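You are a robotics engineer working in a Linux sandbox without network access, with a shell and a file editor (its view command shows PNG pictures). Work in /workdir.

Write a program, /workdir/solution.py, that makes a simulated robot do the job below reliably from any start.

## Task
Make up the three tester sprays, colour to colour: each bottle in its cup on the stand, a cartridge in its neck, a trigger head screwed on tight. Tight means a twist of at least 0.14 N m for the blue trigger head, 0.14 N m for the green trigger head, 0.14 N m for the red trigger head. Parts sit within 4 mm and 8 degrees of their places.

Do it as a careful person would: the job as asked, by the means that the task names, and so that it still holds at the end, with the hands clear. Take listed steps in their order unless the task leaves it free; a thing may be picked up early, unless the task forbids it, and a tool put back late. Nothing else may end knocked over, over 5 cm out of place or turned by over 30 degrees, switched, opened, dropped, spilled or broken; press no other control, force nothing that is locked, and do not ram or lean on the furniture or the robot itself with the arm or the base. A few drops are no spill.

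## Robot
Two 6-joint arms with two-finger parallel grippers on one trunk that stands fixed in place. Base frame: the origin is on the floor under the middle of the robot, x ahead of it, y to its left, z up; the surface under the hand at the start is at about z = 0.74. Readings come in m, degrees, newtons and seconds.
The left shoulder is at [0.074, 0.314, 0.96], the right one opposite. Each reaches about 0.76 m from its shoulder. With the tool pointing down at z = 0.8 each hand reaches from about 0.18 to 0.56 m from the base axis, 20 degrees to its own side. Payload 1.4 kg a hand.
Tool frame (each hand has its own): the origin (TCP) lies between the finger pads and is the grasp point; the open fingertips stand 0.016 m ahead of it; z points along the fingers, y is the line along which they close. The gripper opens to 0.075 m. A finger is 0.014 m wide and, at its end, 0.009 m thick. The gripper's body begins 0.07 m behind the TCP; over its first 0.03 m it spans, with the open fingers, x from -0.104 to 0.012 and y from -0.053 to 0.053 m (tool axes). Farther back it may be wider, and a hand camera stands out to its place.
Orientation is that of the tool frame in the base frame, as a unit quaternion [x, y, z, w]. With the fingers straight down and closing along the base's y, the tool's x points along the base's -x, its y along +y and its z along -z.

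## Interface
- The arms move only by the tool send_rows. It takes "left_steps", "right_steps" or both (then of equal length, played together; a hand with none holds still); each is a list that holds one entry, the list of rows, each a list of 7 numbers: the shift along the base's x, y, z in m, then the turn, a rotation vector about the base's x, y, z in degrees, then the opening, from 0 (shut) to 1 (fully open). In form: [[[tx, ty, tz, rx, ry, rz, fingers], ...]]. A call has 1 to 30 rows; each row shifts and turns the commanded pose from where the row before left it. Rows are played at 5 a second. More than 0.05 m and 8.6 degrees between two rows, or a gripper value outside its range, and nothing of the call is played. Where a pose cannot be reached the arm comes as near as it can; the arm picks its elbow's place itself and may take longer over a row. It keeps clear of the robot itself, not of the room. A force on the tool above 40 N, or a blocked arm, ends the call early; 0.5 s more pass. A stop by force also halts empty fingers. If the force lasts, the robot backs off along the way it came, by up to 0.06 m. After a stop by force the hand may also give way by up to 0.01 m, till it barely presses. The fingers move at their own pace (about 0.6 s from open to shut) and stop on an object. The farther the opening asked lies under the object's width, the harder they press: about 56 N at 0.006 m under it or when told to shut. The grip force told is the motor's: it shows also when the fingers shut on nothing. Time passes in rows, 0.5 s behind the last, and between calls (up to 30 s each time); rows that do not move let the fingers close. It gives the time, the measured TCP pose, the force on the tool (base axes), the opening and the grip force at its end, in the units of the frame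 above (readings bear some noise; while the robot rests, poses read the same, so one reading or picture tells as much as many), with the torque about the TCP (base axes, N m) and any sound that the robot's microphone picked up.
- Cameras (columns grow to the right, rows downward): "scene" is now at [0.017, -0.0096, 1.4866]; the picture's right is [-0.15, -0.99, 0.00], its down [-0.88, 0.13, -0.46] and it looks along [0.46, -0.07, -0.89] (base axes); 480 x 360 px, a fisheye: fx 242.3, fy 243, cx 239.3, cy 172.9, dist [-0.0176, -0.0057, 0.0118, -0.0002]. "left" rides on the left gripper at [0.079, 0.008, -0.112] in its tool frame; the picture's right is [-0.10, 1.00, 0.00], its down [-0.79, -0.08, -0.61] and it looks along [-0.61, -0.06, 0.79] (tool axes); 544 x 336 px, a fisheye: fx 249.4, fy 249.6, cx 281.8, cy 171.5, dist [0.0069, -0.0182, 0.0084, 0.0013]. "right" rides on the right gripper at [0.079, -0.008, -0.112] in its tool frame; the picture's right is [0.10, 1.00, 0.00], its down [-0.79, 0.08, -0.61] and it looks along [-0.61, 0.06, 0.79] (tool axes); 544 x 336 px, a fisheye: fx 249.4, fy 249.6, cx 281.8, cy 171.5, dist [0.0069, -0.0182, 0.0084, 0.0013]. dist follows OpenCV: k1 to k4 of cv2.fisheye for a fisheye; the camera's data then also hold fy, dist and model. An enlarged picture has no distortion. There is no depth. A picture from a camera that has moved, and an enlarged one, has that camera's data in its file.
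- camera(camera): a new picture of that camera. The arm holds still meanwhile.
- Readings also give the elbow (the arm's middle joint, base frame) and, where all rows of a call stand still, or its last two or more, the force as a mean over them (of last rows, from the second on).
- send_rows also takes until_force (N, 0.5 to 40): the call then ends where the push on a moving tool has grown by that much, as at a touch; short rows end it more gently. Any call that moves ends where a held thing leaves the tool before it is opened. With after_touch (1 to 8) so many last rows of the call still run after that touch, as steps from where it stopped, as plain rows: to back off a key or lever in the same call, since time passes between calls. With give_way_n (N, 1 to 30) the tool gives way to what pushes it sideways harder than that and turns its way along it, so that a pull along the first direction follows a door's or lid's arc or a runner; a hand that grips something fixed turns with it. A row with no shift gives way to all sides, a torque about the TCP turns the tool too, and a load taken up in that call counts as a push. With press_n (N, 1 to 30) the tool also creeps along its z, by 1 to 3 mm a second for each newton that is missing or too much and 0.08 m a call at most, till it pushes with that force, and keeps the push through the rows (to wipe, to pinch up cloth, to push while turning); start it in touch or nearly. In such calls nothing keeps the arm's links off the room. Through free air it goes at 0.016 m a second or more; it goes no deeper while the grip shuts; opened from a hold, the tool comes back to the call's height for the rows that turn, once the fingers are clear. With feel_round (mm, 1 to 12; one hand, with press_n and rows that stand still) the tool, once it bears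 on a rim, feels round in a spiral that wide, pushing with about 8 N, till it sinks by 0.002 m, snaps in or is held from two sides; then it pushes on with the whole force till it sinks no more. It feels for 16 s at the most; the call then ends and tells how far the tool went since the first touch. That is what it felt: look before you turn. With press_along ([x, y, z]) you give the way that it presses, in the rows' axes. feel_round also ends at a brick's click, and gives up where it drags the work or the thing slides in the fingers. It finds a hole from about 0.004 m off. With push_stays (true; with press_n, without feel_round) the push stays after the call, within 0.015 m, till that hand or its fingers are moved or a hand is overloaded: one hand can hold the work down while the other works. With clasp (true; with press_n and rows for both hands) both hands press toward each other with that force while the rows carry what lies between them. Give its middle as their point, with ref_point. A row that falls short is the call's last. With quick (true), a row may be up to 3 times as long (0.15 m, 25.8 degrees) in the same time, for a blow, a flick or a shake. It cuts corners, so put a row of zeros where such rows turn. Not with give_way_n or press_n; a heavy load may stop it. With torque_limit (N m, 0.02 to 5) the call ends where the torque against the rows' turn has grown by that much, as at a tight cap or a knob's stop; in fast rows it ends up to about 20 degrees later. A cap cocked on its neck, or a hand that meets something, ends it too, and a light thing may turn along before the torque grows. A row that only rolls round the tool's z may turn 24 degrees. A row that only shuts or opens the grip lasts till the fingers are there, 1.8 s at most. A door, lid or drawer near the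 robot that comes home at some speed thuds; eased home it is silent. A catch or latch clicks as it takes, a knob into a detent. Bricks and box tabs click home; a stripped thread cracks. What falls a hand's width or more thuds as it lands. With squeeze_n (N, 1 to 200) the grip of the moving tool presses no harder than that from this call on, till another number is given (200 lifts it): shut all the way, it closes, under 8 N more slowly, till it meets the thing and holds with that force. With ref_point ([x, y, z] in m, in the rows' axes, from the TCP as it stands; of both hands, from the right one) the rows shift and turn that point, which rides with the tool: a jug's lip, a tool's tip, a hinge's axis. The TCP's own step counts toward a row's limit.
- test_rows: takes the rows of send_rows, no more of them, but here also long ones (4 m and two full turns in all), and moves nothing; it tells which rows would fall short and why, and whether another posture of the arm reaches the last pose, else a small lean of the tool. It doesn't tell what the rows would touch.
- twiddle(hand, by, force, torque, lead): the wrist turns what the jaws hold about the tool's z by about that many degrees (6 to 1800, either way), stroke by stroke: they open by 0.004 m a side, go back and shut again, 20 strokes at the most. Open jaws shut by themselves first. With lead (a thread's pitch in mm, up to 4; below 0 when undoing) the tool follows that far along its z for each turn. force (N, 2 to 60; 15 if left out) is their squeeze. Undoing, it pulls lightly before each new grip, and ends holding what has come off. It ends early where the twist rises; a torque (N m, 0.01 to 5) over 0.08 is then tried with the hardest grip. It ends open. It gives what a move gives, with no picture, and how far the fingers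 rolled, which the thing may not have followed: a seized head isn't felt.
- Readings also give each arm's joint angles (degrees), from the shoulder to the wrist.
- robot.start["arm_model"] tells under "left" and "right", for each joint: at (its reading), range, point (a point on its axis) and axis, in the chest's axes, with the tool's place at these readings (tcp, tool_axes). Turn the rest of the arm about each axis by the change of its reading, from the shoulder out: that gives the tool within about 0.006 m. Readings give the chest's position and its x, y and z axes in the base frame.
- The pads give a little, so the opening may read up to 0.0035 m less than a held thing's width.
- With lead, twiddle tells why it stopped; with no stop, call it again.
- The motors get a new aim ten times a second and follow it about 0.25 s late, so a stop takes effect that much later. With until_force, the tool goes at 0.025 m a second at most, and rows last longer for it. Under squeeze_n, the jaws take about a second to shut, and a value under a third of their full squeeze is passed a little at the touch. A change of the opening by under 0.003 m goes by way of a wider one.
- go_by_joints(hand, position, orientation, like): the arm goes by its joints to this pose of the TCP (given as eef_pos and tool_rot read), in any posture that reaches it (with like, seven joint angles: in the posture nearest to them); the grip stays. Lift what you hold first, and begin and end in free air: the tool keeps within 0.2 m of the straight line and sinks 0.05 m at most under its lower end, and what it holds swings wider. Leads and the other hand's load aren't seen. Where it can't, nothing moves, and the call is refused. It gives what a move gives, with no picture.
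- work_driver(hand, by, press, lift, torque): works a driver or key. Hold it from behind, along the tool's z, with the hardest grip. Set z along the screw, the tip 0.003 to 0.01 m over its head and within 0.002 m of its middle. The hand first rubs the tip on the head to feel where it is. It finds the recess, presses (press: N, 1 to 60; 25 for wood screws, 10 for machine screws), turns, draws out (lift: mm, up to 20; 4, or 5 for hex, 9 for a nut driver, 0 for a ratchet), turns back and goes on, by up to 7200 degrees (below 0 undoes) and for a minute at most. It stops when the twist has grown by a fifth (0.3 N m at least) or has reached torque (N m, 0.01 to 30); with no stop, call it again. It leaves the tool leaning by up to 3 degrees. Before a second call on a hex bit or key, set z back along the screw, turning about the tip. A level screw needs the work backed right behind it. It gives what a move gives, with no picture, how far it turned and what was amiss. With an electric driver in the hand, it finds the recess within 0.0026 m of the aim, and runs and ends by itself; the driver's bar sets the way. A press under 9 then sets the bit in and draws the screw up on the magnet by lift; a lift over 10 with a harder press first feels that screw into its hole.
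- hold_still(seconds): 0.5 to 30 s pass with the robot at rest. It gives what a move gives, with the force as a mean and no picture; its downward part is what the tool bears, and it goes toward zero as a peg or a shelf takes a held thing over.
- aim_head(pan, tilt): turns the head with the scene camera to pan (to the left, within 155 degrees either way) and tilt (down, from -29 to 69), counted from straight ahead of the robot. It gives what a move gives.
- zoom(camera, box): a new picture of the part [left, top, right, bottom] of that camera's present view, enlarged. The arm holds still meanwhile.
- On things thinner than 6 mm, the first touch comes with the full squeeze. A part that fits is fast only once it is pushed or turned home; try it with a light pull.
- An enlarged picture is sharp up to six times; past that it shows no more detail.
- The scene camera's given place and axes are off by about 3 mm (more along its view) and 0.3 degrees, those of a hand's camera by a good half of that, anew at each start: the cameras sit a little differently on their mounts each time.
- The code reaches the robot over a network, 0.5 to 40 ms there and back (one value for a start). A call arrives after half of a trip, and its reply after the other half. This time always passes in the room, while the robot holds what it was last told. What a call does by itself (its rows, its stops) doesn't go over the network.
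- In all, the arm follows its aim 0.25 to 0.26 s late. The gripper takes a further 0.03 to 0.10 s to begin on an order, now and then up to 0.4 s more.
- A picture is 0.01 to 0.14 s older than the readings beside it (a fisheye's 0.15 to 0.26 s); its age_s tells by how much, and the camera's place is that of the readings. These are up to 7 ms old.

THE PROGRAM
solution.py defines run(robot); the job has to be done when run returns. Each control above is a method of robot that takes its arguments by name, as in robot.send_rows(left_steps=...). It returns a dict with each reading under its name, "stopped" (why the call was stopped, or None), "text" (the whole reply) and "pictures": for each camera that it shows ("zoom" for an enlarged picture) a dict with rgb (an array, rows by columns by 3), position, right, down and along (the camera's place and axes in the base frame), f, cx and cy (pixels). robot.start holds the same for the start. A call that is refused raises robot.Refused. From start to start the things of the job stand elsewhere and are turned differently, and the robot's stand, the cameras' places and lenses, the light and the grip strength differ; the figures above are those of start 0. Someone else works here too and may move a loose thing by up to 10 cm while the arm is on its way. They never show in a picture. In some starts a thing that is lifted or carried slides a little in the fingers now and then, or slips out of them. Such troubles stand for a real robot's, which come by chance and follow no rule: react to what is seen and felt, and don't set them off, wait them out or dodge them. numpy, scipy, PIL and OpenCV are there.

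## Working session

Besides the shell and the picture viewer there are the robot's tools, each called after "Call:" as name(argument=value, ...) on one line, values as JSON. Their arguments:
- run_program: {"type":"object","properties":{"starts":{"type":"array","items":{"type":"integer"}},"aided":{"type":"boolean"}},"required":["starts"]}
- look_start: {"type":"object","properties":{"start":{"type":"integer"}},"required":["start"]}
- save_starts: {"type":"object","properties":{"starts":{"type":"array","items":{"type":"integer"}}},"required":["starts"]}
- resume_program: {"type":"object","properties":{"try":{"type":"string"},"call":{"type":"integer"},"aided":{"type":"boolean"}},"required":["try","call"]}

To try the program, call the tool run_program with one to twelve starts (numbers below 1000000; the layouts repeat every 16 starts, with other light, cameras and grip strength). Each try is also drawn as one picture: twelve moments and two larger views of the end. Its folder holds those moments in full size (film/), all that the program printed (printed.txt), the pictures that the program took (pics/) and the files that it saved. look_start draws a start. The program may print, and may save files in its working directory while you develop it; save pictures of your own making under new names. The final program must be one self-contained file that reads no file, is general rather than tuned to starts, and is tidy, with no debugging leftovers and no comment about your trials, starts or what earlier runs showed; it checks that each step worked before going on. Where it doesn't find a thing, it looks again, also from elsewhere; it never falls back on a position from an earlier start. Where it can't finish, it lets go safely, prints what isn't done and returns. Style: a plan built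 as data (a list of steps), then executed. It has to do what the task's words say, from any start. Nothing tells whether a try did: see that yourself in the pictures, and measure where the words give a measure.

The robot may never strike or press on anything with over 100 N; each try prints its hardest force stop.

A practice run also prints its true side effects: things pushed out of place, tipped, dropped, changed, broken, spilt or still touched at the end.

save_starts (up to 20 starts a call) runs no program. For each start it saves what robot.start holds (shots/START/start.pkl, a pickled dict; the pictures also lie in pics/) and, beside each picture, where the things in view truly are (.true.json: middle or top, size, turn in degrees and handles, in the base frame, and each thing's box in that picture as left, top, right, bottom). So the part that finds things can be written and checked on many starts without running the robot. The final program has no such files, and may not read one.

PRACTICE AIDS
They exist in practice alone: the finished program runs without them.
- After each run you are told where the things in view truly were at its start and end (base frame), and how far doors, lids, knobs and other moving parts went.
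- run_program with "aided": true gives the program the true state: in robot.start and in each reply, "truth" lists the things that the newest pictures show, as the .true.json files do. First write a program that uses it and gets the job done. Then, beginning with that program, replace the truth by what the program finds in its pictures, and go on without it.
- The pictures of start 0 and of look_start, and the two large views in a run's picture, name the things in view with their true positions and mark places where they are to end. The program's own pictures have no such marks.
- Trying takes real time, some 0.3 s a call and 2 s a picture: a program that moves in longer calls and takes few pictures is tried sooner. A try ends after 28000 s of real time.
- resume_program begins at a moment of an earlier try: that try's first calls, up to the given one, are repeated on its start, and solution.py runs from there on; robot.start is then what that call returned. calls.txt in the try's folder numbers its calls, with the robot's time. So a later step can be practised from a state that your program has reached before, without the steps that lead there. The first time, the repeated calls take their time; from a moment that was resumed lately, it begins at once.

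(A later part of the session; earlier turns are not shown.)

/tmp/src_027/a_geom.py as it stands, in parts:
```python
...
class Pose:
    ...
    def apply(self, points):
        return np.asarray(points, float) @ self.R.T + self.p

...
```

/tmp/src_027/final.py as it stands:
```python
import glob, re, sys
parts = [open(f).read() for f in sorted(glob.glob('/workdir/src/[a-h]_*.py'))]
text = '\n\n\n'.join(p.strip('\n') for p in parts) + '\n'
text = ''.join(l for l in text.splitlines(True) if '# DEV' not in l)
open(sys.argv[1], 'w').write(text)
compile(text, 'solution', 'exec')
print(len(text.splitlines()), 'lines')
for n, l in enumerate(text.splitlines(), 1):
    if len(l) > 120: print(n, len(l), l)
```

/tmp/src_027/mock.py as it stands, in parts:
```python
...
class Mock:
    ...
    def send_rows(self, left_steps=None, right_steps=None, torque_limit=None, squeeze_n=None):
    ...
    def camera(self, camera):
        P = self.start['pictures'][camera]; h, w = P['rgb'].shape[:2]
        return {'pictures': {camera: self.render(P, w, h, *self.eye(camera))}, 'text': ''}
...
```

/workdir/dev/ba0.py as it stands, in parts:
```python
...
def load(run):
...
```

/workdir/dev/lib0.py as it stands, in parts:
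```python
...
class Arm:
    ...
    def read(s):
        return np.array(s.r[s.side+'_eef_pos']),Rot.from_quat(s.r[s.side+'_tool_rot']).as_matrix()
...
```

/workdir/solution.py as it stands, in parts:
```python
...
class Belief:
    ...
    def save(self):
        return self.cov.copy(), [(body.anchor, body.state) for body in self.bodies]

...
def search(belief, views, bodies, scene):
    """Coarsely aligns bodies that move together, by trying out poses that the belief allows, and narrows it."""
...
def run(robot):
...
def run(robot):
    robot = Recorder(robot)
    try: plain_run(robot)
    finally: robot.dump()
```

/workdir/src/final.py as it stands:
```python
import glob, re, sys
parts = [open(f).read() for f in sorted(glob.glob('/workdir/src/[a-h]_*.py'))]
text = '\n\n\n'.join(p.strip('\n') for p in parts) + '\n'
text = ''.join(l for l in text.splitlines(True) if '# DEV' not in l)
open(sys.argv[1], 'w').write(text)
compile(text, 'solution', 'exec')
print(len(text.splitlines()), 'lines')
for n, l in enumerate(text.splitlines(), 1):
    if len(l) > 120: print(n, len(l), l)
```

```bash
cd /workdir; cp /tmp/final_027.py solution.py; cd runs; python3 - <<'E'
import glob, re, numpy as np
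np.set_printoptions(precision=1, suppress=True, linewidth=200)
vec = lambda l: np.array(re.search(r'\[(.*?)\]', l).group(1).split(), float)
for f in sorted(glob.glob('031*/notes.txt')):
    print(f, end=''); cur = None
    for l in open(f):
        l = l.strip()
        if l.startswith('grip'): tilt = float(l.strip(']').split()[-1]); print('\n  %-16s' % ' '.join(l.split()[1:3]), int(tilt), end=' '); cur = 1
        if l.startswith('high'): print('before', vec(l)[:3], end=' ')
        if l.startswith('at grip') and cur: print('after', vec(l)[:3], end=' ')
        if l.startswith('gap') and cur: print('gap', l.split()[1], 'down', end=' '); cur = 0
        if l.startswith('slid'): v = vec(l); t = np.radians(tilt); print('%.1f' % (v[0] * np.sin(t) + v[2] * np.cos(t)), end=' ')
        if 'TROUB' in l or l.startswith('!') and 'torque' not in l: print(l[:80], end=' ')
    print()
E
```

```text
031_start3009/notes.txt
  red bottle       45 before [0.2 0.3 2.4] after [0.5 0.1 0.3] gap 25.8 down -0.3 0.3 -0.1 -0.0 
  green bottle     40 before [0.2 1.1 3. ] after [ 0.7  1.1 -0.1] gap 25.0 down 0.2 0.2 -0.0 
  blue bottle      30 before [0.5 0.7 1.2] after [0.5 0.8 1.1] gap 25.1 down 0.3 -0.2 -0.1 
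  red cartridge    60 before [-0.3 -0.7  1.5] after [ 0.3 -0.8  0.2] gap 23.1 down 0.1 0.1 -0.0 
  green cartridge  30 before [-0.2  0.8  0. ] after [-0.2  0.8  0. ] gap 23.6 down 0.3 -0.4 -0.1 
  blue cartridge   25 before [-0.1  0.2 -0. ] after [-0.1  0.2 -0. ] gap 23.6 down -0.7 -0.3 -0.1 -0.1 
  blue head        45 before [ 0.9 -0.   3.2] after [ 0.9 -0.1  0.3] gap 34.0 down -1.1 -0.2 
  green head       40 before [0.1 0.5 1.3] after [0.3 0.1 0.6] gap 34.0 down 0.3 -0.1 -0.0 
  red head         40 before [ 0.8 -0.3  1.7] after [ 1.  -0.3  0.1] gap 33.8 down 0.3 -0.1 -0.1 
031_start31217/notes.txt
  red bottle       45 before [0.9 0.8 2.5] after [0.2 0.6 0.1] gap 25.3 down -0.7 0.0 -0.0 
  green bottle     40 before [0.8 0.3 2.6] after [ 0.2  0.2 -0.3] gap 25.4 down 0.2 0.1 0.1 
  blue bottle      30 before [ 0.4 -0.3 -0.2] after [ 0.4 -0.3 -0.2] gap 25.0 down 0.8 4.4 0.3 
  red cartridge    45 before [ 0.2 -0.5  2.1] after [ 0.4 -0.7 -0.5] gap 23.5 down -0.6 -0.1 -0.6 0.0 -0.1 
  green cartridge  30 before [ 0.9 -0.5  0.9] after [ 1.3 -0.4  1. ] gap 23.7 down 0.7 -0.5 -0.2 
  blue cartridge   25 before [ 0.4 -0.5 -0.9] after [ 0.4 -0.5 -0.9] gap 23.9 down -1.1 -0.3 -0.3 -0.1 -0.0 
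  blue head        45 before [-1.1 -0.4 -2.6] after [-1.1 -0.4 -2.6] gap 34.0 down 0.6 -0.2 -0.1 
  green head       40 before [-0.4  0.4  1.2] after [-0.1  0.3  0.7] gap 33.8 down 0.3 -0.1 0.1 
  red head         40 before [-0.4 -1.   1.1] after [-0.2 -1.3  0.5] gap 33.8 down 2.7 -0.0 0.1 
031_start53651/notes.txt
  red bottle       30 before [ 0.5 -0.1  2.9] after [0.9 0.1 0.6] gap 25.1 down 0.6 -0.1 -1.2 -0.0 
  green bottle     35 before [-0.7  1.2  1.5] after [0.2 1.4 1.3] gap 25.4 down 0.2 0.4 0.1 
  blue bottle      35 before [ 0.8 -0.7  2.1] after [ 1.1 -0.5  1.1] gap 25.4 down 0.1 0.1 0.0 0.0 -0.0 
  red cartridge    35 before [-0.1 -0.6  1.5] after [ 0.3 -0.8  0.7] gap 23.8 down -0.2 -0.2 -1.1 -0.3 
  green cartridge  25 before [-0.3  0.1  2.1] after [0.  0.  0.1] gap 23.2 down 0.1 0.0 0.0 -0.1 -0.1 
  blue cartridge   40 before [-0.9  1.1 -0.5] after [-0.9  1.1 -0.5] gap 22.5 down -0.6 -0.1 -0.0 
  blue head        60 before [-0.2  0.6 -0.8] after [-0.2  0.6 -0.8] gap 33.9 down -0.4 -0.0 -0.2 0.0 0.0 
  green head       45 before [-0.7 -0.2  0.5] after [-0.7 -0.2  0.5] gap 34.0 down -0.1 0.1 
  red head         35 before [ 0.1  0.4 -0.8] after [ 0.1  0.4 -0.8] gap 33.9 down -0.2 -0.1 -0.0 
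031_start777713/notes.txt
  red bottle       45 before [ 0.6 -0.4  1.7] after [1.4 0.  0.9] gap 25.6 down -0.4 0.0 -0.1 
  green bottle     40 before [ 0.4 -0.8  2. ] after [ 0.8 -0.5  0.9] gap 24.9 down 0.1 -0.1 0.0 
  blue bottle      30 before [-0.8  0.6  1.6] after [0.7 1.2 1.1] gap 25.3 down 0.3 -0.2 -0.1 
  red cartridge    60 before [-0.9  0.2  0.8] after [-0.9  0.2  0.8] gap 23.4 down -1.7 0.0 -0.1 
  green cartridge  30 before [-0.4 -0.7  2.3] after [ 0.  -0.1  0.3] gap 23.9 down -0.1 -0.0 0.0 
  blue cartridge   25 before [-0.6  1.   0.8] after [-0.6  1.   0.8] gap 23.6 down -0.7 -0.1 0.1 
  blue head        45 before [-0.1  0.2  1.6] after [0.6 0.  0.2] gap 34.1 down -0.3 -0.4 
  green head       40 before [ 0.2 -0.8  2.4] after [-0.1 -1.5  0.3] gap 34.0 down -0.6 -0.2 -0.1 
  red head         40 before [ 0.1 -0.1  0.7] after [ 0.1 -0.1  0.7] gap 34.0 down 0.2 -0.3 
```

```bash
cd /workdir/src; python3 final.py /workdir/solution.py; python3 /tmp/lint.py /workdir/solution.py | head -3; cp /workdir/solution.py /tmp/final_032.py; cp -r /workdir/src /tmp/src_032; grep -nE "open\(|pickle|truth|DEV|note\(|import " /workdir/solution.py; md5sum /workdir/solution.py
```

```text
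1749 lines
unused top: ['run']
attrs never read: set()
blank runs: [] trailing: []
6:import itertools
7:from collections import namedtuple
8:from contextlib import suppress
10:import cv2
11:import numpy as np
12:from scipy.linalg import block_diag
13:from scipy.optimize import nnls
14:from scipy.spatial import ConvexHull
15:from scipy.spatial.transform import Rotation
64a342afecbc02a2aff0627c1c418377  /workdir/solution.py
```

Call:
run_program(starts=[554604,665821,777038,888255,14401,25603,36809,48010,59211,70406,81604,92807])

```text
start 554604: the program ran to its end; ended at 753 s after 505 calls; force stops 0; side effects: none; picture: runs/032_start554604/film.png
truly, at the start (base frame, m): tester stand middle [0.464, 0.002, 0.76], turned -81.0 degrees; blue tester bottle middle [0.46, 0.353, 0.816], turned -90.0 degrees; blue cartridge middle [0.55, 0.265, 0.774], turned -90.0 degrees; green tester bottle middle [0.55, 0.353, 0.816], turned -90.0 degrees; green cartridge middle [0.37, 0.265, 0.774], turned -90.0 degrees; red tester bottle middle [0.37, 0.353, 0.816], turned -90.0 degrees; red cartridge middle [0.46, 0.265, 0.774], turned -90.0 degrees; blue trigger head middle [0.533, -0.324, 0.836], turned -16.0 degrees; green trigger head middle [0.446, -0.3, 0.836], turned -16.0 degrees; red trigger head middle [0.359, -0.275, 0.836], turned -16.0 degrees; sprayer board middle [0.449, -0.289, 0.796], turned -106.0 degrees; blue dishcloth middle [0.381, -0.602, 0.753]; shelf divider middle [0.36, 0.547, 0.775], turned 0.0 degrees; yellow tray middle [0.58, -0.602, 0.752], turned -90.0 degrees; shelf divider middle [0.41, 0.547, 0.775], turned 0.0 degrees; shelf divider middle [0.46, 0.547, 0.775], turned 0.0 degrees
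truly, at the end (base frame, m): tester stand middle [0.464, 0.002, 0.76], turned -81.0 degrees; blue tester bottle middle [0.45, 0.12, 0.817], turned -86.0 degrees; blue cartridge middle [0.449, 0.12, 0.869], turned -119.0 degrees; green tester bottle middle [0.469, 0.004, 0.817], turned -85.0 degrees; green cartridge middle [0.467, 0.004, 0.869], turned -116.0 degrees; red tester bottle middle [0.487, -0.113, 0.817], turned -85.0 degrees; red cartridge middle [0.486, -0.112, 0.869], turned -79.0 degrees; blue trigger head middle [0.455, 0.13, 0.855], turned 153.0 degrees; green trigger head middle [0.475, 0.013, 0.855], turned 147.0 degrees; red trigger head middle [0.493, -0.104, 0.855], turned 144.0 degrees; sprayer board middle [0.45, -0.289, 0.796], turned -106.0 degrees; bottle board middle [0.46, 0.316, 0.756], turned -90.0 degrees; shelf divider middle [0.36, 0.547, 0.775], turned 0.0 degrees; shelf divider middle [0.41, 0.547, 0.775], turned 0.0 degrees; shelf divider middle [0.46, 0.547, 0.775], turned 0.0 degrees; divider holder middle [0.46, 0.547, 0.75], turned -90.0 degrees
All three sprays are made up.

start 665821: the program ran to its end; ended at 765 s after 495 calls; force stops 0; side effects: none; picture: runs/032_start665821/film.png
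truly, at the start (base frame, m): tester stand middle [0.439, 0.041, 0.76], turned -86.0 degrees; blue tester bottle middle [0.46, 0.353, 0.816], turned -90.0 degrees; blue cartridge middle [0.55, 0.265, 0.774], turned -90.0 degrees; green tester bottle middle [0.55, 0.353, 0.816], turned -90.0 degrees; green cartridge middle [0.37, 0.265, 0.774], turned -90.0 degrees; red tester bottle middle [0.37, 0.353, 0.816], turned -90.0 degrees; red cartridge middle [0.46, 0.265, 0.774], turned -90.0 degrees; blue trigger head middle [0.527, -0.264, 0.836], turned 3.0 degrees; green trigger head middle [0.437, -0.269, 0.836], turned 3.0 degrees; red trigger head middle [0.348, -0.273, 0.836], turned 3.0 degrees; sprayer board middle [0.437, -0.257, 0.796], turned -87.0 degrees; blue dishcloth middle [0.381, -0.602, 0.753]; shelf divider middle [0.36, 0.547, 0.775], turned 0.0 degrees; yellow tray middle [0.58, -0.602, 0.752], turned -90.0 degrees; shelf divider middle [0.41, 0.547, 0.775], turned 0.0 degrees; bath cleaner card middle [0.294, 0.724, 0.778], turned -90.0 degrees
truly, at the end (base frame, m): tester stand middle [0.439, 0.041, 0.76], turned -86.0 degrees; blue tester bottle middle [0.436, 0.159, 0.817], turned -91.0 degrees; blue cartridge middle [0.435, 0.159, 0.869], turned -112.0 degrees; green tester bottle middle [0.444, 0.042, 0.817], turned -91.0 degrees; green cartridge middle [0.444, 0.041, 0.869], turned -119.0 degrees; red tester bottle middle [0.451, -0.076, 0.817], turned -91.0 degrees; red cartridge middle [0.451, -0.075, 0.869], turned -75.0 degrees; blue trigger head middle [0.439, 0.17, 0.855], turned 163.0 degrees; green trigger head middle [0.432, 0.043, 0.855], turned -95.0 degrees; red trigger head middle [0.441, -0.072, 0.855], turned -112.0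 degrees; sprayer board middle [0.437, -0.254, 0.796], turned -88.0 degrees; bottle board middle [0.46, 0.316, 0.756], turned -90.0 degrees; shelf divider middle [0.36, 0.547, 0.775], turned 0.0 degrees; shelf divider middle [0.41, 0.547, 0.775], turned 0.0 degrees; shelf divider middle [0.46, 0.547, 0.775], turned 0.0 degrees; divider holder middle [0.46, 0.547, 0.75], turned -90.0 degrees
All three sprays are made up.

start 777038: the program ran to its end; ended at 758 s after 503 calls; force stops 0; side effects: none; picture: runs/032_start777038/film.png
truly, at the start (base frame, m): tester stand middle [0.449, -0.005, 0.76], turned -84.0 degrees; blue tester bottle middle [0.46, 0.353, 0.816], turned -90.0 degrees; blue cartridge middle [0.55, 0.265, 0.774], turned -90.0 degrees; green tester bottle middle [0.55, 0.353, 0.816], turned -90.0 degrees; green cartridge middle [0.37, 0.265, 0.774], turned -90.0 degrees; red tester bottle middle [0.37, 0.353, 0.816], turned -90.0 degrees; red cartridge middle [0.46, 0.265, 0.774], turned -90.0 degrees; blue trigger head middle [0.528, -0.335, 0.836], turned -15.0 degrees; green trigger head middle [0.441, -0.311, 0.836], turned -15.0 degrees; red trigger head middle [0.355, -0.287, 0.836], turned -15.0 degrees; sprayer board middle [0.444, -0.3, 0.796], turned -105.0 degrees; shelf divider middle [0.36, 0.547, 0.775], turned 0.0 degrees; shelf divider middle [0.41, 0.547, 0.775], turned 0.0 degrees; shelf divider middle [0.46, 0.547, 0.775], turned 0.0 degrees; bath cleaner card middle [0.294, 0.724, 0.778], turned -90.0 degrees; tester leaflet middle [0.736, 0.069, 0.873], turned -93.0 degrees
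truly, at the end (base frame, m): tester stand middle [0.448, -0.005, 0.76], turned -84.0 degrees; blue tester bottle middle [0.441, 0.113, 0.817], turned -89.0 degrees; blue cartridge middle [0.44, 0.113, 0.869], turned -120.0 degrees; green tester bottle middle [0.453, -0.004, 0.817], turned -88.0 degrees; green cartridge middle [0.453, -0.005, 0.869], turned -144.0 degrees; red tester bottle middle [0.466, -0.122, 0.817], turned -88.0 degrees; red cartridge middle [0.466, -0.122, 0.869], turned -65.0 degrees; blue trigger head middle [0.443, 0.124, 0.855], turned 171.0 degrees; green trigger head middle [0.46, 0.005, 0.855], turned 143.0 degrees; red trigger head middle [0.471, -0.112, 0.855], turned 154.0 degrees; sprayer board middle [0.445, -0.3, 0.796], turned -105.0 degrees; bottle board middle [0.46, 0.316, 0.756], turned -90.0 degrees; shelf divider middle [0.36, 0.547, 0.775], turned 0.0 degrees; shelf divider middle [0.41, 0.547, 0.775], turned 0.0 degrees; shelf divider middle [0.46, 0.547, 0.775], turned 0.0 degrees; divider holder middle [0.46, 0.547, 0.75], turned -90.0 degrees
All three sprays are made up.

start 888255: the program ran to its end; ended at 708 s after 474 calls; force stops 0; side effects: none; picture: runs/032_start888255/film.png
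truly, at the start (base frame, m): tester stand middle [0.442, 0.008, 0.76], turned -76.0 degrees; blue tester bottle middle [0.442, 0.354, 0.816], turned -92.0 degrees; blue cartridge middle [0.528, 0.262, 0.774], turned -92.0 degrees; green tester bottle middle [0.532, 0.35, 0.816], turned -92.0 degrees; green cartridge middle [0.349, 0.27, 0.774], turned -92.0 degrees; red tester bottle middle [0.352, 0.358, 0.816], turned -92.0 degrees; red cartridge middle [0.438, 0.266, 0.774], turned -92.0 degrees; blue trigger head middle [0.531, -0.293, 0.836], turned -11.0 degrees; green trigger head middle [0.443, -0.276, 0.836], turned -11.0 degrees; red trigger head middle [0.354, -0.259, 0.836], turned -11.0 degrees; sprayer board middle [0.445, -0.265, 0.796], turned -101.0 degrees; blue dishcloth middle [0.381, -0.602, 0.753]; shelf divider middle [0.36, 0.547, 0.775], turned 0.0 degrees; yellow tray middle [0.58, -0.602, 0.752], turned -90.0 degrees; shelf divider middle [0.41, 0.547, 0.775], turned 0.0 degrees; bath cleaner card middle [0.294, 0.724, 0.778], turned -90.0 degrees
truly, at the end (base frame, m): tester stand middle [0.442, 0.008, 0.76], turned -76.0 degrees; blue tester bottle middle [0.418, 0.124, 0.817], turned -80.0 degrees; blue cartridge middle [0.418, 0.125, 0.869], turned -97.0 degrees; green tester bottle middle [0.447, 0.01, 0.817], turned -81.0 degrees; green cartridge middle [0.446, 0.01, 0.869], turned -132.0 degrees; red tester bottle middle [0.475, -0.104, 0.817], turned -80.0 degrees; red cartridge middle [0.476, -0.104, 0.869], turned -165.0 degrees; blue trigger head middle [0.421, 0.135, 0.855], turned 165.0 degrees; green trigger head middle [0.452, 0.02, 0.855], turned 153.0 degrees; red trigger head middle [0.48, -0.094, 0.855],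 turned 154.0 degrees; sprayer board middle [0.445, -0.266, 0.796], turned -101.0 degrees; bottle board middle [0.44, 0.316, 0.756], turned -92.0 degrees; shelf divider middle [0.36, 0.547, 0.775], turned 0.0 degrees; shelf divider middle [0.41, 0.547, 0.775], turned 0.0 degrees; shelf divider middle [0.46, 0.547, 0.775], turned 0.0 degrees; divider holder middle [0.46, 0.547, 0.75], turned -90.0 degrees
All three sprays are made up.

start 14401: the program ran to its end; ended at 737 s after 478 calls; force stops 0; side effects: none; picture: runs/032_start14401/film.png
truly, at the start (base frame, m): tester stand middle [0.451, -0.002, 0.76], turned -81.0 degrees; blue tester bottle middle [0.449, 0.354, 0.816], turned -96.0 degrees; blue cartridge middle [0.53, 0.257, 0.774], turned -96.0 degrees; green tester bottle middle [0.539, 0.345, 0.816], turned -96.0 degrees; green cartridge middle [0.351, 0.275, 0.774], turned -96.0 degrees; red tester bottle middle [0.36, 0.363, 0.816], turned -96.0 degrees; red cartridge middle [0.441, 0.266, 0.774], turned -96.0 degrees; blue trigger head middle [0.526, -0.287, 0.836], turned 2.0 degrees; green trigger head middle [0.436, -0.29, 0.836], turned 2.0 degrees; red trigger head middle [0.346, -0.293, 0.836], turned 2.0 degrees; sprayer board middle [0.436, -0.279, 0.796], turned -88.0 degrees; blue dishcloth middle [0.381, -0.602, 0.753]; shelf divider middle [0.36, 0.547, 0.775], turned 0.0 degrees; yellow tray middle [0.58, -0.602, 0.752], turned -90.0 degrees; shelf divider middle [0.41, 0.547, 0.775], turned 0.0 degrees; bath cleaner card middle [0.294, 0.724, 0.778], turned -90.0 degrees
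truly, at the end (base frame, m): tester stand middle [0.451, -0.002, 0.76], turned -81.0 degrees; blue tester bottle middle [0.437, 0.115, 0.817], turned -85.0 degrees; blue cartridge middle [0.437, 0.115, 0.869], turned -109.0 degrees; green tester bottle middle [0.456, -0.001, 0.817], turned -85.0 degrees; green cartridge middle [0.457, -0.001, 0.869], turned -146.0 degrees; red tester bottle middle [0.475, -0.118, 0.817], turned -84.0 degrees; red cartridge middle [0.476, -0.117, 0.869], turned -83.0 degrees; blue trigger head middle [0.444, 0.125, 0.855], turned 145.0 degrees; green trigger head middle [0.463, 0.008, 0.855], turned 146.0 degrees; red trigger head middle [0.48, -0.107, 0.855], turned 155.0 degrees; sprayer board middle [0.436, -0.279, 0.796], turned -88.0 degrees; bottle board middle [0.444, 0.319, 0.756], turned -97.0 degrees; shelf divider middle [0.36, 0.547, 0.775], turned 0.0 degrees; shelf divider middle [0.41, 0.547, 0.775], turned 0.0 degrees; shelf divider middle [0.46, 0.547, 0.775], turned 0.0 degrees; divider holder middle [0.46, 0.547, 0.75], turned -90.0 degrees
All three sprays are made up.

start 25603: the program ran to its end; ended at 763 s after 492 calls; force stops 0; side effects: none; picture: runs/032_start25603/film.png
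truly, at the start (base frame, m): tester stand middle [0.451, 0.027, 0.76], turned -114.0 degrees; blue tester bottle middle [0.46, 0.353, 0.816], turned -90.0 degrees; blue cartridge middle [0.55, 0.265, 0.774], turned -90.0 degrees; green tester bottle middle [0.55, 0.353, 0.816], turned -90.0 degrees; green cartridge middle [0.37, 0.265, 0.774], turned -90.0 degrees; red tester bottle middle [0.37, 0.353, 0.816], turned -90.0 degrees; red cartridge middle [0.46, 0.265, 0.774], turned -90.0 degrees; blue trigger head middle [0.545, -0.297, 0.836], turned 5.0 degrees; green trigger head middle [0.456, -0.305, 0.836], turned 5.0 degrees; red trigger head middle [0.366, -0.314, 0.836], turned 5.0 degrees; sprayer board middle [0.455, -0.294, 0.796], turned -85.0 degrees; shelf divider middle [0.36, 0.547, 0.775], turned 0.0 degrees; tester leaflet middle [0.741, -0.02, 0.873], turned -84.0 degrees; shelf divider middle [0.41, 0.547, 0.775], turned 0.0 degrees; bath cleaner card middle [0.294, 0.724, 0.778], turned -90.0 degrees; shelf divider middle [0.46, 0.547, 0.775], turned 0.0 degrees
truly, at the end (base frame, m): tester stand middle [0.451, 0.027, 0.76], turned -114.0 degrees; blue tester bottle middle [0.504, 0.132, 0.817], turned -119.0 degrees; blue cartridge middle [0.504, 0.132, 0.869], turned -33.0 degrees; green tester bottle middle [0.456, 0.025, 0.817], turned -119.0 degrees; green cartridge middle [0.454, 0.025, 0.869], turned -110.0 degrees; red tester bottle middle [0.407, -0.082, 0.817], turned -119.0 degrees; red cartridge middle [0.407, -0.082, 0.869], turned -136.0 degrees; blue trigger head middle [0.494, 0.127, 0.855], turned -63.0 degrees; green trigger head middle [0.447, 0.018, 0.855], turned -49.0 degrees; red trigger head middle [0.4,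 -0.091, 0.855], turned -38.0 degrees; sprayer board middle [0.455, -0.294, 0.796], turned -85.0 degrees; bottle board middle [0.46, 0.315, 0.756], turned -90.0 degrees; shelf divider middle [0.36, 0.547, 0.775], turned 0.0 degrees; shelf divider middle [0.41, 0.547, 0.775], turned 0.0 degrees; shelf divider middle [0.46, 0.547, 0.775], turned 0.0 degrees; divider holder middle [0.46, 0.547, 0.75], turned -90.0 degrees
All three sprays are made up.

start 36809: the program ran to its end; ended at 766 s after 496 calls; force stops 0; side effects: none; picture: runs/032_start36809/film.png
truly, at the start (base frame, m): tester stand middle [0.424, 0.042, 0.76], turned -98.0 degrees; blue tester bottle middle [0.46, 0.353, 0.816], turned -90.0 degrees; blue cartridge middle [0.55, 0.265, 0.774], turned -90.0 degrees; green tester bottle middle [0.55, 0.353, 0.816], turned -90.0 degrees; green cartridge middle [0.37, 0.265, 0.774], turned -90.0 degrees; red tester bottle middle [0.37, 0.353, 0.816], turned -90.0 degrees; red cartridge middle [0.46, 0.265, 0.774], turned -90.0 degrees; blue trigger head middle [0.545, -0.25, 0.836], turned 6.0 degrees; green trigger head middle [0.455, -0.26, 0.836], turned 6.0 degrees; red trigger head middle [0.366, -0.269, 0.836], turned 6.0 degrees; sprayer board middle [0.454, -0.248, 0.796], turned -84.0 degrees; blue dishcloth middle [0.381, -0.602, 0.753]; shelf divider middle [0.36, 0.547, 0.775], turned 0.0 degrees; yellow tray middle [0.58, -0.602, 0.752], turned -90.0 degrees; shelf divider middle [0.41, 0.547, 0.775], turned 0.0 degrees; bath cleaner card middle [0.294, 0.724, 0.778], turned -90.0 degrees
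truly, at the end (base frame, m): tester stand middle [0.424, 0.042, 0.76], turned -98.0 degrees; blue tester bottle middle [0.446, 0.158, 0.817], turned -103.0 degrees; blue cartridge middle [0.446, 0.158, 0.869], turned -141.0 degrees; green tester bottle middle [0.429, 0.042, 0.817], turned -102.0 degrees; green cartridge middle [0.428, 0.042, 0.869], turned -148.0 degrees; red tester bottle middle [0.412, -0.075, 0.817], turned -103.0 degrees; red cartridge middle [0.412, -0.075, 0.869], turned -65.0 degrees; blue trigger head middle [0.435, 0.162, 0.855], turned -109.0 degrees; green trigger head middle [0.435, 0.051, 0.855], turned 147.0 degrees; red trigger head middle [0.401, -0.072, 0.855], turned -105.0 degrees; sprayer board middle [0.456, -0.247, 0.796], turned -85.0 degrees; bottle board middle [0.46, 0.315, 0.756], turned -90.0 degrees; shelf divider middle [0.36, 0.547, 0.775], turned 0.0 degrees; shelf divider middle [0.41, 0.547, 0.775], turned 0.0 degrees; shelf divider middle [0.46, 0.547, 0.775], turned 0.0 degrees; divider holder middle [0.46, 0.547, 0.75], turned -90.0 degrees
All three sprays are made up.

start 48010: the program ran to its end; ended at 803 s after 529 calls; force stops 0; side effects: none; picture: runs/032_start48010/film.png
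truly, at the start (base frame, m): tester stand middle [0.463, 0.027, 0.76], turned -98.0 degrees; blue tester bottle middle [0.46, 0.353, 0.816], turned -90.0 degrees; blue cartridge middle [0.55, 0.265, 0.774], turned -90.0 degrees; green tester bottle middle [0.55, 0.353, 0.816], turned -90.0 degrees; green cartridge middle [0.37, 0.265, 0.774], turned -90.0 degrees; red tester bottle middle [0.37, 0.353, 0.816], turned -90.0 degrees; red cartridge middle [0.46, 0.265, 0.774], turned -90.0 degrees; blue trigger head middle [0.533, -0.27, 0.836], turned 22.0 degrees; green trigger head middle [0.449, -0.303, 0.836], turned 22.0 degrees; red trigger head middle [0.365, -0.338, 0.836], turned 22.0 degrees; blue dishcloth middle [0.381, -0.602, 0.753]; sprayer board middle [0.445, -0.293, 0.796], turned -68.0 degrees; yellow tray middle [0.58, -0.602, 0.752], turned -90.0 degrees; bottle board middle [0.46, 0.315, 0.756], turned -90.0 degrees; shelf divider middle [0.36, 0.547, 0.775], turned 0.0 degrees; shelf divider middle [0.41, 0.547, 0.775], turned 0.0 degrees
truly, at the end (base frame, m): tester stand middle [0.463, 0.027, 0.76], turned -98.0 degrees; blue tester bottle middle [0.485, 0.143, 0.817], turned -103.0 degrees; blue cartridge middle [0.484, 0.144, 0.869], turned -112.0 degrees; green tester bottle middle [0.468, 0.027, 0.817], turned -103.0 degrees; green cartridge middle [0.468, 0.026, 0.869], turned -120.0 degrees; red tester bottle middle [0.45, -0.09, 0.817], turned -103.0 degrees; red cartridge middle [0.449, -0.09, 0.869], turned -136.0 degrees; blue trigger head middle [0.481, 0.133, 0.855], turned -21.0 degrees; green trigger head middle [0.462, 0.017, 0.855], turned -29.0 degrees; red trigger head middle [0.442, -0.098, 0.855], turned -47.0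 degrees; sprayer board middle [0.445, -0.292, 0.796], turned -69.0 degrees; bottle board middle [0.46, 0.316, 0.756], turned -90.0 degrees; shelf divider middle [0.36, 0.547, 0.775], turned 0.0 degrees; shelf divider middle [0.41, 0.547, 0.775], turned 0.0 degrees; shelf divider middle [0.46, 0.547, 0.775], turned 0.0 degrees; divider holder middle [0.46, 0.547, 0.75], turned -90.0 degrees
All three sprays are made up.

start 59211: the program ran to its end; ended at 734 s after 488 calls; force stops 0; side effects: none; picture: runs/032_start59211/film.png
truly, at the start (base frame, m): tester stand middle [0.437, 0.025, 0.76], turned -89.0 degrees; blue tester bottle middle [0.46, 0.353, 0.816], turned -90.0 degrees; blue cartridge middle [0.55, 0.265, 0.774], turned -90.0 degrees; green tester bottle middle [0.55, 0.353, 0.816], turned -90.0 degrees; green cartridge middle [0.37, 0.265, 0.774], turned -90.0 degrees; red tester bottle middle [0.37, 0.353, 0.816], turned -90.0 degrees; red cartridge middle [0.46, 0.265, 0.774], turned -90.0 degrees; blue trigger head middle [0.537, -0.285, 0.836], turned -9.0 degrees; green trigger head middle [0.448, -0.27, 0.836], turned -9.0 degrees; red trigger head middle [0.359, -0.255, 0.836], turned -9.0 degrees; sprayer board middle [0.45, -0.259, 0.796], turned -99.0 degrees; blue dishcloth middle [0.381, -0.602, 0.753]; shelf divider middle [0.36, 0.547, 0.775], turned 0.0 degrees; yellow tray middle [0.58, -0.602, 0.752], turned -90.0 degrees; shelf divider middle [0.41, 0.547, 0.775], turned 0.0 degrees; bath cleaner card middle [0.294, 0.724, 0.778], turned -90.0 degrees
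truly, at the end (base frame, m): tester stand middle [0.437, 0.025, 0.76], turned -89.0 degrees; blue tester bottle middle [0.44, 0.144, 0.817], turned -94.0 degrees; blue cartridge middle [0.441, 0.144, 0.869], turned -113.0 degrees; green tester bottle middle [0.442, 0.026, 0.817], turned -94.0 degrees; green cartridge middle [0.442, 0.026, 0.869], turned -109.0 degrees; red tester bottle middle [0.443, -0.093, 0.817], turned -94.0 degrees; red cartridge middle [0.442, -0.092, 0.869], turned -49.0 degrees; blue trigger head middle [0.445, 0.154, 0.855], turned 154.0 degrees; green trigger head middle [0.447, 0.036, 0.855], turned 155.0 degrees; red trigger head middle [0.449, -0.083, 0.855], turned 146.0 degrees; sprayer board middle [0.451, -0.259, 0.796], turned -99.0 degrees; bottle board middle [0.46, 0.315, 0.756], turned -90.0 degrees; shelf divider middle [0.36, 0.547, 0.775], turned 0.0 degrees; shelf divider middle [0.41, 0.547, 0.775], turned 0.0 degrees; shelf divider middle [0.46, 0.547, 0.775], turned 0.0 degrees; divider holder middle [0.46, 0.547, 0.75], turned -90.0 degrees
All three sprays are made up.

start 70406: the program ran to its end; ended at 795 s after 518 calls; force stops 0; side effects: none; picture: runs/032_start70406/film.png
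truly, at the start (base frame, m): tester stand middle [0.461, 0.021, 0.76], turned -98.0 degrees; blue tester bottle middle [0.443, 0.352, 0.816], turned -100.0 degrees; blue cartridge middle [0.517, 0.251, 0.774], turned -100.0 degrees; green tester bottle middle [0.532, 0.337, 0.816], turned -100.0 degrees; green cartridge middle [0.34, 0.28, 0.774], turned -100.0 degrees; red tester bottle middle [0.354, 0.367, 0.816], turned -100.0 degrees; red cartridge middle [0.428, 0.265, 0.774], turned -100.0 degrees; blue trigger head middle [0.542, -0.285, 0.836], turned -8.0 degrees; green trigger head middle [0.452, -0.273, 0.836], turned -8.0 degrees; red trigger head middle [0.363, -0.262, 0.836], turned -8.0 degrees; sprayer board middle [0.454, -0.262, 0.796], turned -98.0 degrees; blue dishcloth middle [0.381, -0.602, 0.753]; shelf divider middle [0.36, 0.547, 0.775], turned 0.0 degrees; yellow tray middle [0.58, -0.602, 0.752], turned -90.0 degrees; shelf divider middle [0.41, 0.547, 0.775], turned 0.0 degrees; bath cleaner card middle [0.294, 0.724, 0.778], turned -90.0 degrees
truly, at the end (base frame, m): tester stand middle [0.461, 0.021, 0.76], turned -98.0 degrees; blue tester bottle middle [0.483, 0.137, 0.817], turned -102.0 degrees; blue cartridge middle [0.483, 0.138, 0.869], turned -174.0 degrees; green tester bottle middle [0.466, 0.02, 0.817], turned -103.0 degrees; green cartridge middle [0.465, 0.02, 0.869], turned -115.0 degrees; red tester bottle middle [0.45, -0.096, 0.817], turned -101.0 degrees; red cartridge middle [0.45, -0.096, 0.869], turned -106.0 degrees; blue trigger head middle [0.489, 0.147, 0.855], turned 150.0 degrees; green trigger head middle [0.472, 0.03, 0.855], turned 148.0 degrees; red trigger head middle [0.454, -0.086, 0.855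], turned 158.0 degrees; sprayer board middle [0.455, -0.263, 0.796], turned -98.0 degrees; bottle board middle [0.436, 0.316, 0.756], turned -100.0 degrees; shelf divider middle [0.36, 0.547, 0.775], turned 0.0 degrees; shelf divider middle [0.41, 0.547, 0.775], turned 0.0 degrees; shelf divider middle [0.46, 0.547, 0.775], turned 0.0 degrees; divider holder middle [0.46, 0.547, 0.75], turned -90.0 degrees
All three sprays are made up.

start 81604: the program ran to its end; ended at 669 s after 449 calls; force stops 0; side effects: none; picture: runs/032_start81604/film.png
truly, at the start (base frame, m): tester stand middle [0.442, 0.005, 0.76], turned -72.0 degrees; blue tester bottle middle [0.453, 0.354, 0.816], turned -90.0 degrees; blue cartridge middle [0.543, 0.266, 0.774], turned -90.0 degrees; green tester bottle middle [0.543, 0.354, 0.816], turned -90.0 degrees; green cartridge middle [0.363, 0.266, 0.774], turned -90.0 degrees; red tester bottle middle [0.363, 0.354, 0.816], turned -90.0 degrees; red cartridge middle [0.453, 0.266, 0.774], turned -90.0 degrees; blue trigger head middle [0.546, -0.284, 0.836], turned -5.0 degrees; green trigger head middle [0.456, -0.276, 0.836], turned -5.0 degrees; red trigger head middle [0.366, -0.269, 0.836], turned -5.0 degrees; sprayer board middle [0.457, -0.265, 0.796], turned -95.0 degrees; blue dishcloth middle [0.381, -0.602, 0.753]; shelf divider middle [0.36, 0.547, 0.775], turned 0.0 degrees; yellow tray middle [0.58, -0.602, 0.752], turned -90.0 degrees; shelf divider middle [0.41, 0.547, 0.775], turned 0.0 degrees; shelf divider middle [0.46, 0.547, 0.775], turned 0.0 degrees
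truly, at the end (base frame, m): tester stand middle [0.443, 0.005, 0.76], turned -72.0 degrees; blue tester bottle middle [0.41, 0.119, 0.817], turned -77.0 degrees; blue cartridge middle [0.411, 0.12, 0.869], turned -131.0 degrees; green tester bottle middle [0.448, 0.006, 0.817], turned -76.0 degrees; green cartridge middle [0.447, 0.006, 0.869], turned -90.0 degrees; red tester bottle middle [0.484, -0.105, 0.817], turned -76.0 degrees; red cartridge middle [0.483, -0.106, 0.869], turned -91.0 degrees; blue trigger head middle [0.411, 0.13, 0.855], turned 176.0 degrees; green trigger head middle [0.452, 0.016, 0.855], turned 156.0 degrees; red trigger head middle [0.491, -0.097, 0.855], turned 142.0 degrees; sprayer board middle [0.458, -0.266, 0.796], turned -95.0 degrees; bottle board middle [0.453, 0.318, 0.756], turned -90.0 degrees; shelf divider middle [0.36, 0.547, 0.775], turned 0.0 degrees; shelf divider middle [0.41, 0.547, 0.775], turned 0.0 degrees; shelf divider middle [0.46, 0.547, 0.775], turned 0.0 degrees; divider holder middle [0.46, 0.547, 0.75], turned -90.0 degrees
All three sprays are made up.

start 92807: the program ran to its end; ended at 735 s after 482 calls; force stops 0; side effects: none; picture: runs/032_start92807/film.png
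truly, at the start (base frame, m): tester stand middle [0.456, 0.0, 0.76], turned -94.0 degrees; blue tester bottle middle [0.46, 0.353, 0.816], turned -90.0 degrees; blue cartridge middle [0.55, 0.265, 0.774], turned -90.0 degrees; green tester bottle middle [0.55, 0.353, 0.816], turned -90.0 degrees; green cartridge middle [0.37, 0.265, 0.774], turned -90.0 degrees; red tester bottle middle [0.37, 0.353, 0.816], turned -90.0 degrees; red cartridge middle [0.46, 0.265, 0.774], turned -90.0 degrees; blue trigger head middle [0.549, -0.287, 0.836], turned -6.0 degrees; green trigger head middle [0.459, -0.278, 0.836], turned -6.0 degrees; red trigger head middle [0.37, -0.268, 0.836], turned -6.0 degrees; sprayer board middle [0.461, -0.267, 0.796], turned -96.0 degrees; blue dishcloth middle [0.381, -0.602, 0.753]; shelf divider middle [0.36, 0.547, 0.775], turned 0.0 degrees; yellow tray middle [0.58, -0.602, 0.752], turned -90.0 degrees; shelf divider middle [0.41, 0.547, 0.775], turned 0.0 degrees; shelf divider middle [0.46, 0.547, 0.775], turned 0.0 degrees
truly, at the end (base frame, m): tester stand middle [0.456, 0.0, 0.76], turned -94.0 degrees; blue tester bottle middle [0.47, 0.117, 0.817], turned -99.0 degrees; blue cartridge middle [0.47, 0.118, 0.869], turned -108.0 degrees; green tester bottle middle [0.461, 0.0, 0.817], turned -99.0 degrees; green cartridge middle [0.462, 0.001, 0.869], turned -129.0 degrees; red tester bottle middle [0.452, -0.118, 0.817], turned -99.0 degrees; red cartridge middle [0.452, -0.119, 0.869], turned -147.0 degrees; blue trigger head middle [0.474, 0.128, 0.855], turned 163.0 degrees; green trigger head middle [0.469, 0.008, 0.855], turned 136.0 degrees; red trigger head middle [0.457, -0.108, 0.855], turned 153.0 degrees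; sprayer board middle [0.461, -0.267, 0.796], turned -96.0 degrees; bottle board middle [0.46, 0.315, 0.756], turned -90.0 degrees; shelf divider middle [0.36, 0.547, 0.775], turned 0.0 degrees; shelf divider middle [0.41, 0.547, 0.775], turned 0.0 degrees; shelf divider middle [0.46, 0.547, 0.775], turned 0.0 degrees; divider holder middle [0.46, 0.547, 0.75], turned -90.0 degrees
All three sprays are made up.
```

```bash
cd /workdir/runs; md5sum ../solution.py 032_start92807/solution.py; python3 - <<'E'
import glob, pickle, numpy as np, re
for d in sorted(glob.glob('031_*')):
    start, log = pickle.load(open(d + '/log.pkl', 'rb')); out = []; run = []
    for name, kw, r in log:
        if name == 'send_rows' and 'torque_limit' in kw:
            side = 'left' if 'left_steps' in kw else 'right'; t = r[side + '_ft_torque'][2]
            if r['stopped']: out.append('free %.2f -> stop %.2f' % (np.median(run[-6:]), t)); why = r['stopped']
            else: run.append(t)
    print(d, out, re.findall(r'all (\d+) 1 ', open(d + '/notes.txt').read()))
print(why)
from PIL import Image
W = Image.new('RGB', (1400, 900))
for k, d in enumerate(sorted(glob.glob('032_*'))):
    f = sorted(glob.glob(d + '/pics/*_right.png'))[-1]
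    i = Image.open(f).convert('RGB').rotate(180).crop((120, 76, 420, 336)).resize((350, 300), Image.LANCZOS); W.paste(i, (k % 4 * 350, k // 4 * 300))
W.save('/tmp/ends.png')
E
```

```text
64a342afecbc02a2aff0627c1c418377  ../solution.py
64a342afecbc02a2aff0627c1c418377  032_start92807/solution.py
031_start3009 ['free 0.10 -> stop 0.21', 'free 0.17 -> stop 0.20', 'free 0.12 -> stop 0.21'] ['555', '544', '546']
031_start31217 ['free 0.12 -> stop 0.21', 'free 0.16 -> stop 0.22'] ['543', '543', '543']
031_start53651 ['free 0.17 -> stop 0.30', 'free 0.15 -> stop 0.24', 'free 0.14 -> stop 0.19'] ['549', '547', '546']
031_start777713 ['free 0.08 -> stop 0.22', 'free 0.14 -> stop 0.21', 'free 0.12 -> stop 0.20'] ['545', '544', '547']
stopped in row 4 (right hand): the torque grew by the amount asked; the commanded pose is now the measured one
```

View /tmp/ends.png

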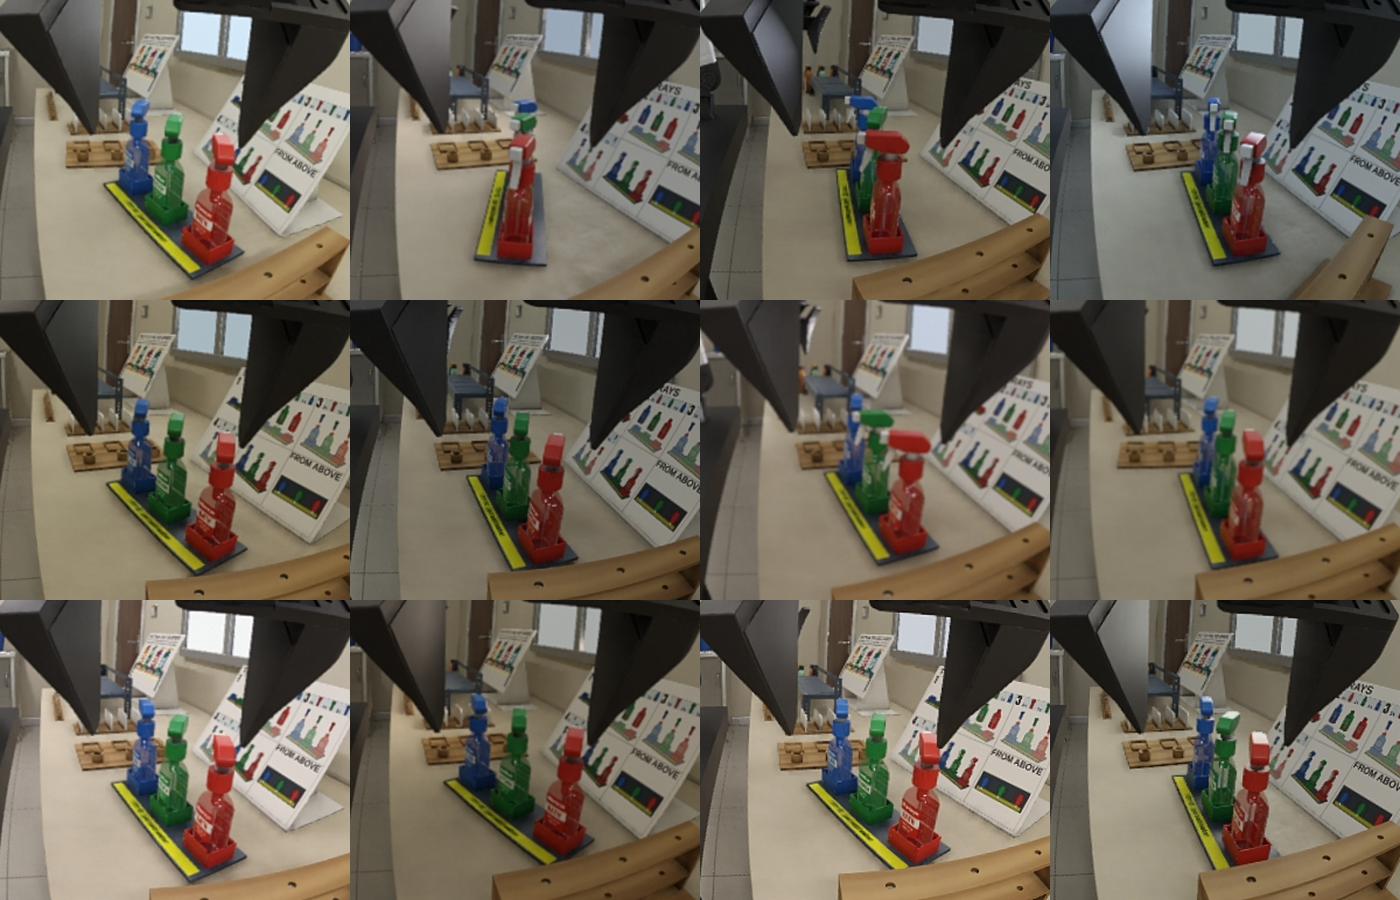

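```bash
cd /workdir/runs; tail -n 16 032_start92807/calls.txt | tr '\n' ';'; echo; tail -n 16 032_start81604/calls.txt | tr '\n' ';'
```

```text
467 718.0 s send_rows;468 719.0 s send_rows;469 719.9 s send_rows;470 721.7 s send_rows;471 723.4 s send_rows;472 725.1 s send_rows;473 726.9 s send_rows;474 728.1 s send_rows;475 729.1 s send_rows;476 730.4 s send_rows;477 730.5 s camera;478 730.5 s zoom;479 732.7 s send_rows;480 735.3 s send_rows;481 735.3 s camera;482 735.3 s camera;
434 651.1 s send_rows;435 652.2 s send_rows;436 653.2 s send_rows;437 654.9 s send_rows;438 656.6 s send_rows;439 658.3 s send_rows;440 660.1 s send_rows;441 661.8 s send_rows;442 663.2 s send_rows;443 664.1 s send_rows;444 665.6 s send_rows;445 665.6 s camera;446 665.7 s zoom;447 669.3 s send_rows;448 669.4 s camera;449 669.4 s camera;
```

```bash
cd /workdir; cat > solution.py <<'E'
import numpy as np
from scipy.spatial.transform import Rotation
def run(robot):
    r = robot.start
    side = 'left' if r['left_finger_gap'] < 0.04 else 'right'
    def show(tag, r):
        t = r.get('truth') or []; t = t['things'] if isinstance(t, dict) else t
        y = {x['name']: x.get('yaw') for x in t}
        print(tag, 'gap', r[side + '_finger_gap'], 'Tz', r[side + '_ft_torque'][2], 'head-bottle', [round((y.get(c + ' trigger head', 0) - y.get(c + ' tester bottle', 0)) % 360) for c in ('red',)])
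    robot.camera(camera='scene')
    print(r['stopped']); show('start', r)
    axis = Rotation.from_quat(r[side + '_tool_rot']).apply([0, 0, 0.011]).tolist()
    for k in range(7):
        r = robot.send_rows(**{side + '_steps': [[[0, 0, 0, 0, 0, -0.75, 0], [0] * 7, [0] * 7]]}, ref_point=axis); show(k, r)
        if r[side + '_ft_torque'][2] > 0.7: break
    robot.send_rows(**{side + '_steps': [[[0, 0, 0, 0, 0, 0, 0.7]]]})
E
```

```text
(no output)
```

Call:
resume_program(try="032_start92807", call=474, aided=true)

```text
start 92807: the program ran to its end; ended at 737 s after 9 calls; force stops 0; side effects: none; picture: runs/033_start92807/film.png
truly, at the start (base frame, m): tester stand middle [0.456, 0.0, 0.76], turned -94.0 degrees; blue tester bottle middle [0.46, 0.353, 0.816], turned -90.0 degrees; blue cartridge middle [0.55, 0.265, 0.774], turned -90.0 degrees; green tester bottle middle [0.55, 0.353, 0.816], turned -90.0 degrees; green cartridge middle [0.37, 0.265, 0.774], turned -90.0 degrees; red tester bottle middle [0.37, 0.353, 0.816], turned -90.0 degrees; red cartridge middle [0.46, 0.265, 0.774], turned -90.0 degrees; blue trigger head middle [0.549, -0.287, 0.836], turned -6.0 degrees; green trigger head middle [0.459, -0.278, 0.836], turned -6.0 degrees; red trigger head middle [0.37, -0.268, 0.836], turned -6.0 degrees; sprayer board middle [0.461, -0.267, 0.796], turned -96.0 degrees; blue dishcloth middle [0.381, -0.602, 0.753]; shelf divider middle [0.36, 0.547, 0.775], turned 0.0 degrees; yellow tray middle [0.58, -0.602, 0.752], turned -90.0 degrees; shelf divider middle [0.41, 0.547, 0.775], turned 0.0 degrees; shelf divider middle [0.46, 0.547, 0.775], turned 0.0 degrees
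truly, at the end (base frame, m): tester stand middle [0.456, 0.0, 0.76], turned -94.0 degrees; blue tester bottle middle [0.47, 0.117, 0.817], turned -99.0 degrees; green tester bottle middle [0.461, 0.0, 0.817], turned -99.0 degrees; green cartridge middle [0.461, 0.0, 0.869], turned -130.0 degrees; red tester bottle middle [0.452, -0.118, 0.817], turned -98.0 degrees; red cartridge middle [0.452, -0.118, 0.869], turned -147.0 degrees; blue trigger head middle [0.474, 0.128, 0.855], turned 161.0 degrees; green trigger head middle [0.469, 0.008, 0.855], turned 136.0 degrees; red trigger head middle [0.457, -0.108, 0.855], turned 155.0 degrees; sprayer board middle [0.461, -0.267, 0.796], turned -96.0 degrees; tester leaflet middle [0.723, -0.031, 0.873], turned -90.0 degrees; bottle board middle [0.459, 0.315, 0.756], turned -90.0 degrees; shelf divider middle [0.36, 0.547, 0.775], turned 0.0 degrees; shelf divider middle [0.41, 0.547, 0.775], turned 0.0 degrees; shelf divider middle [0.46, 0.547, 0.775], turned 0.0 degrees; divider holder middle [0.46, 0.547, 0.75], turned -90.0 degrees
stopped in row 4 (right hand): the torque grew by the amount asked; the commanded pose is now the measured one
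start gap 0.0224 Tz 0.1 head-bottle [252]
0 gap 0.0224 Tz 0.23 head-bottle [252]
1 gap 0.0224 Tz 0.3 head-bottle [252]
2 gap 0.0224 Tz 0.38 head-bottle [252]
3 gap 0.0224 Tz 0.46 head-bottle [252]
4 gap 0.0224 Tz 0.58 head-bottle [252]
5 gap 0.0224 Tz 0.7 head-bottle [253]
6 gap 0.0224 Tz 0.86 head-bottle [253]
```

```bash
cd /workdir; cp /tmp/final_032.py solution.py; md5sum solution.py runs/032_start92807/solution.py; python3 -m py_compile solution.py && echo compiles
```

```text
64a342afecbc02a2aff0627c1c418377  solution.py
64a342afecbc02a2aff0627c1c418377  runs/032_start92807/solution.py
compiles
```

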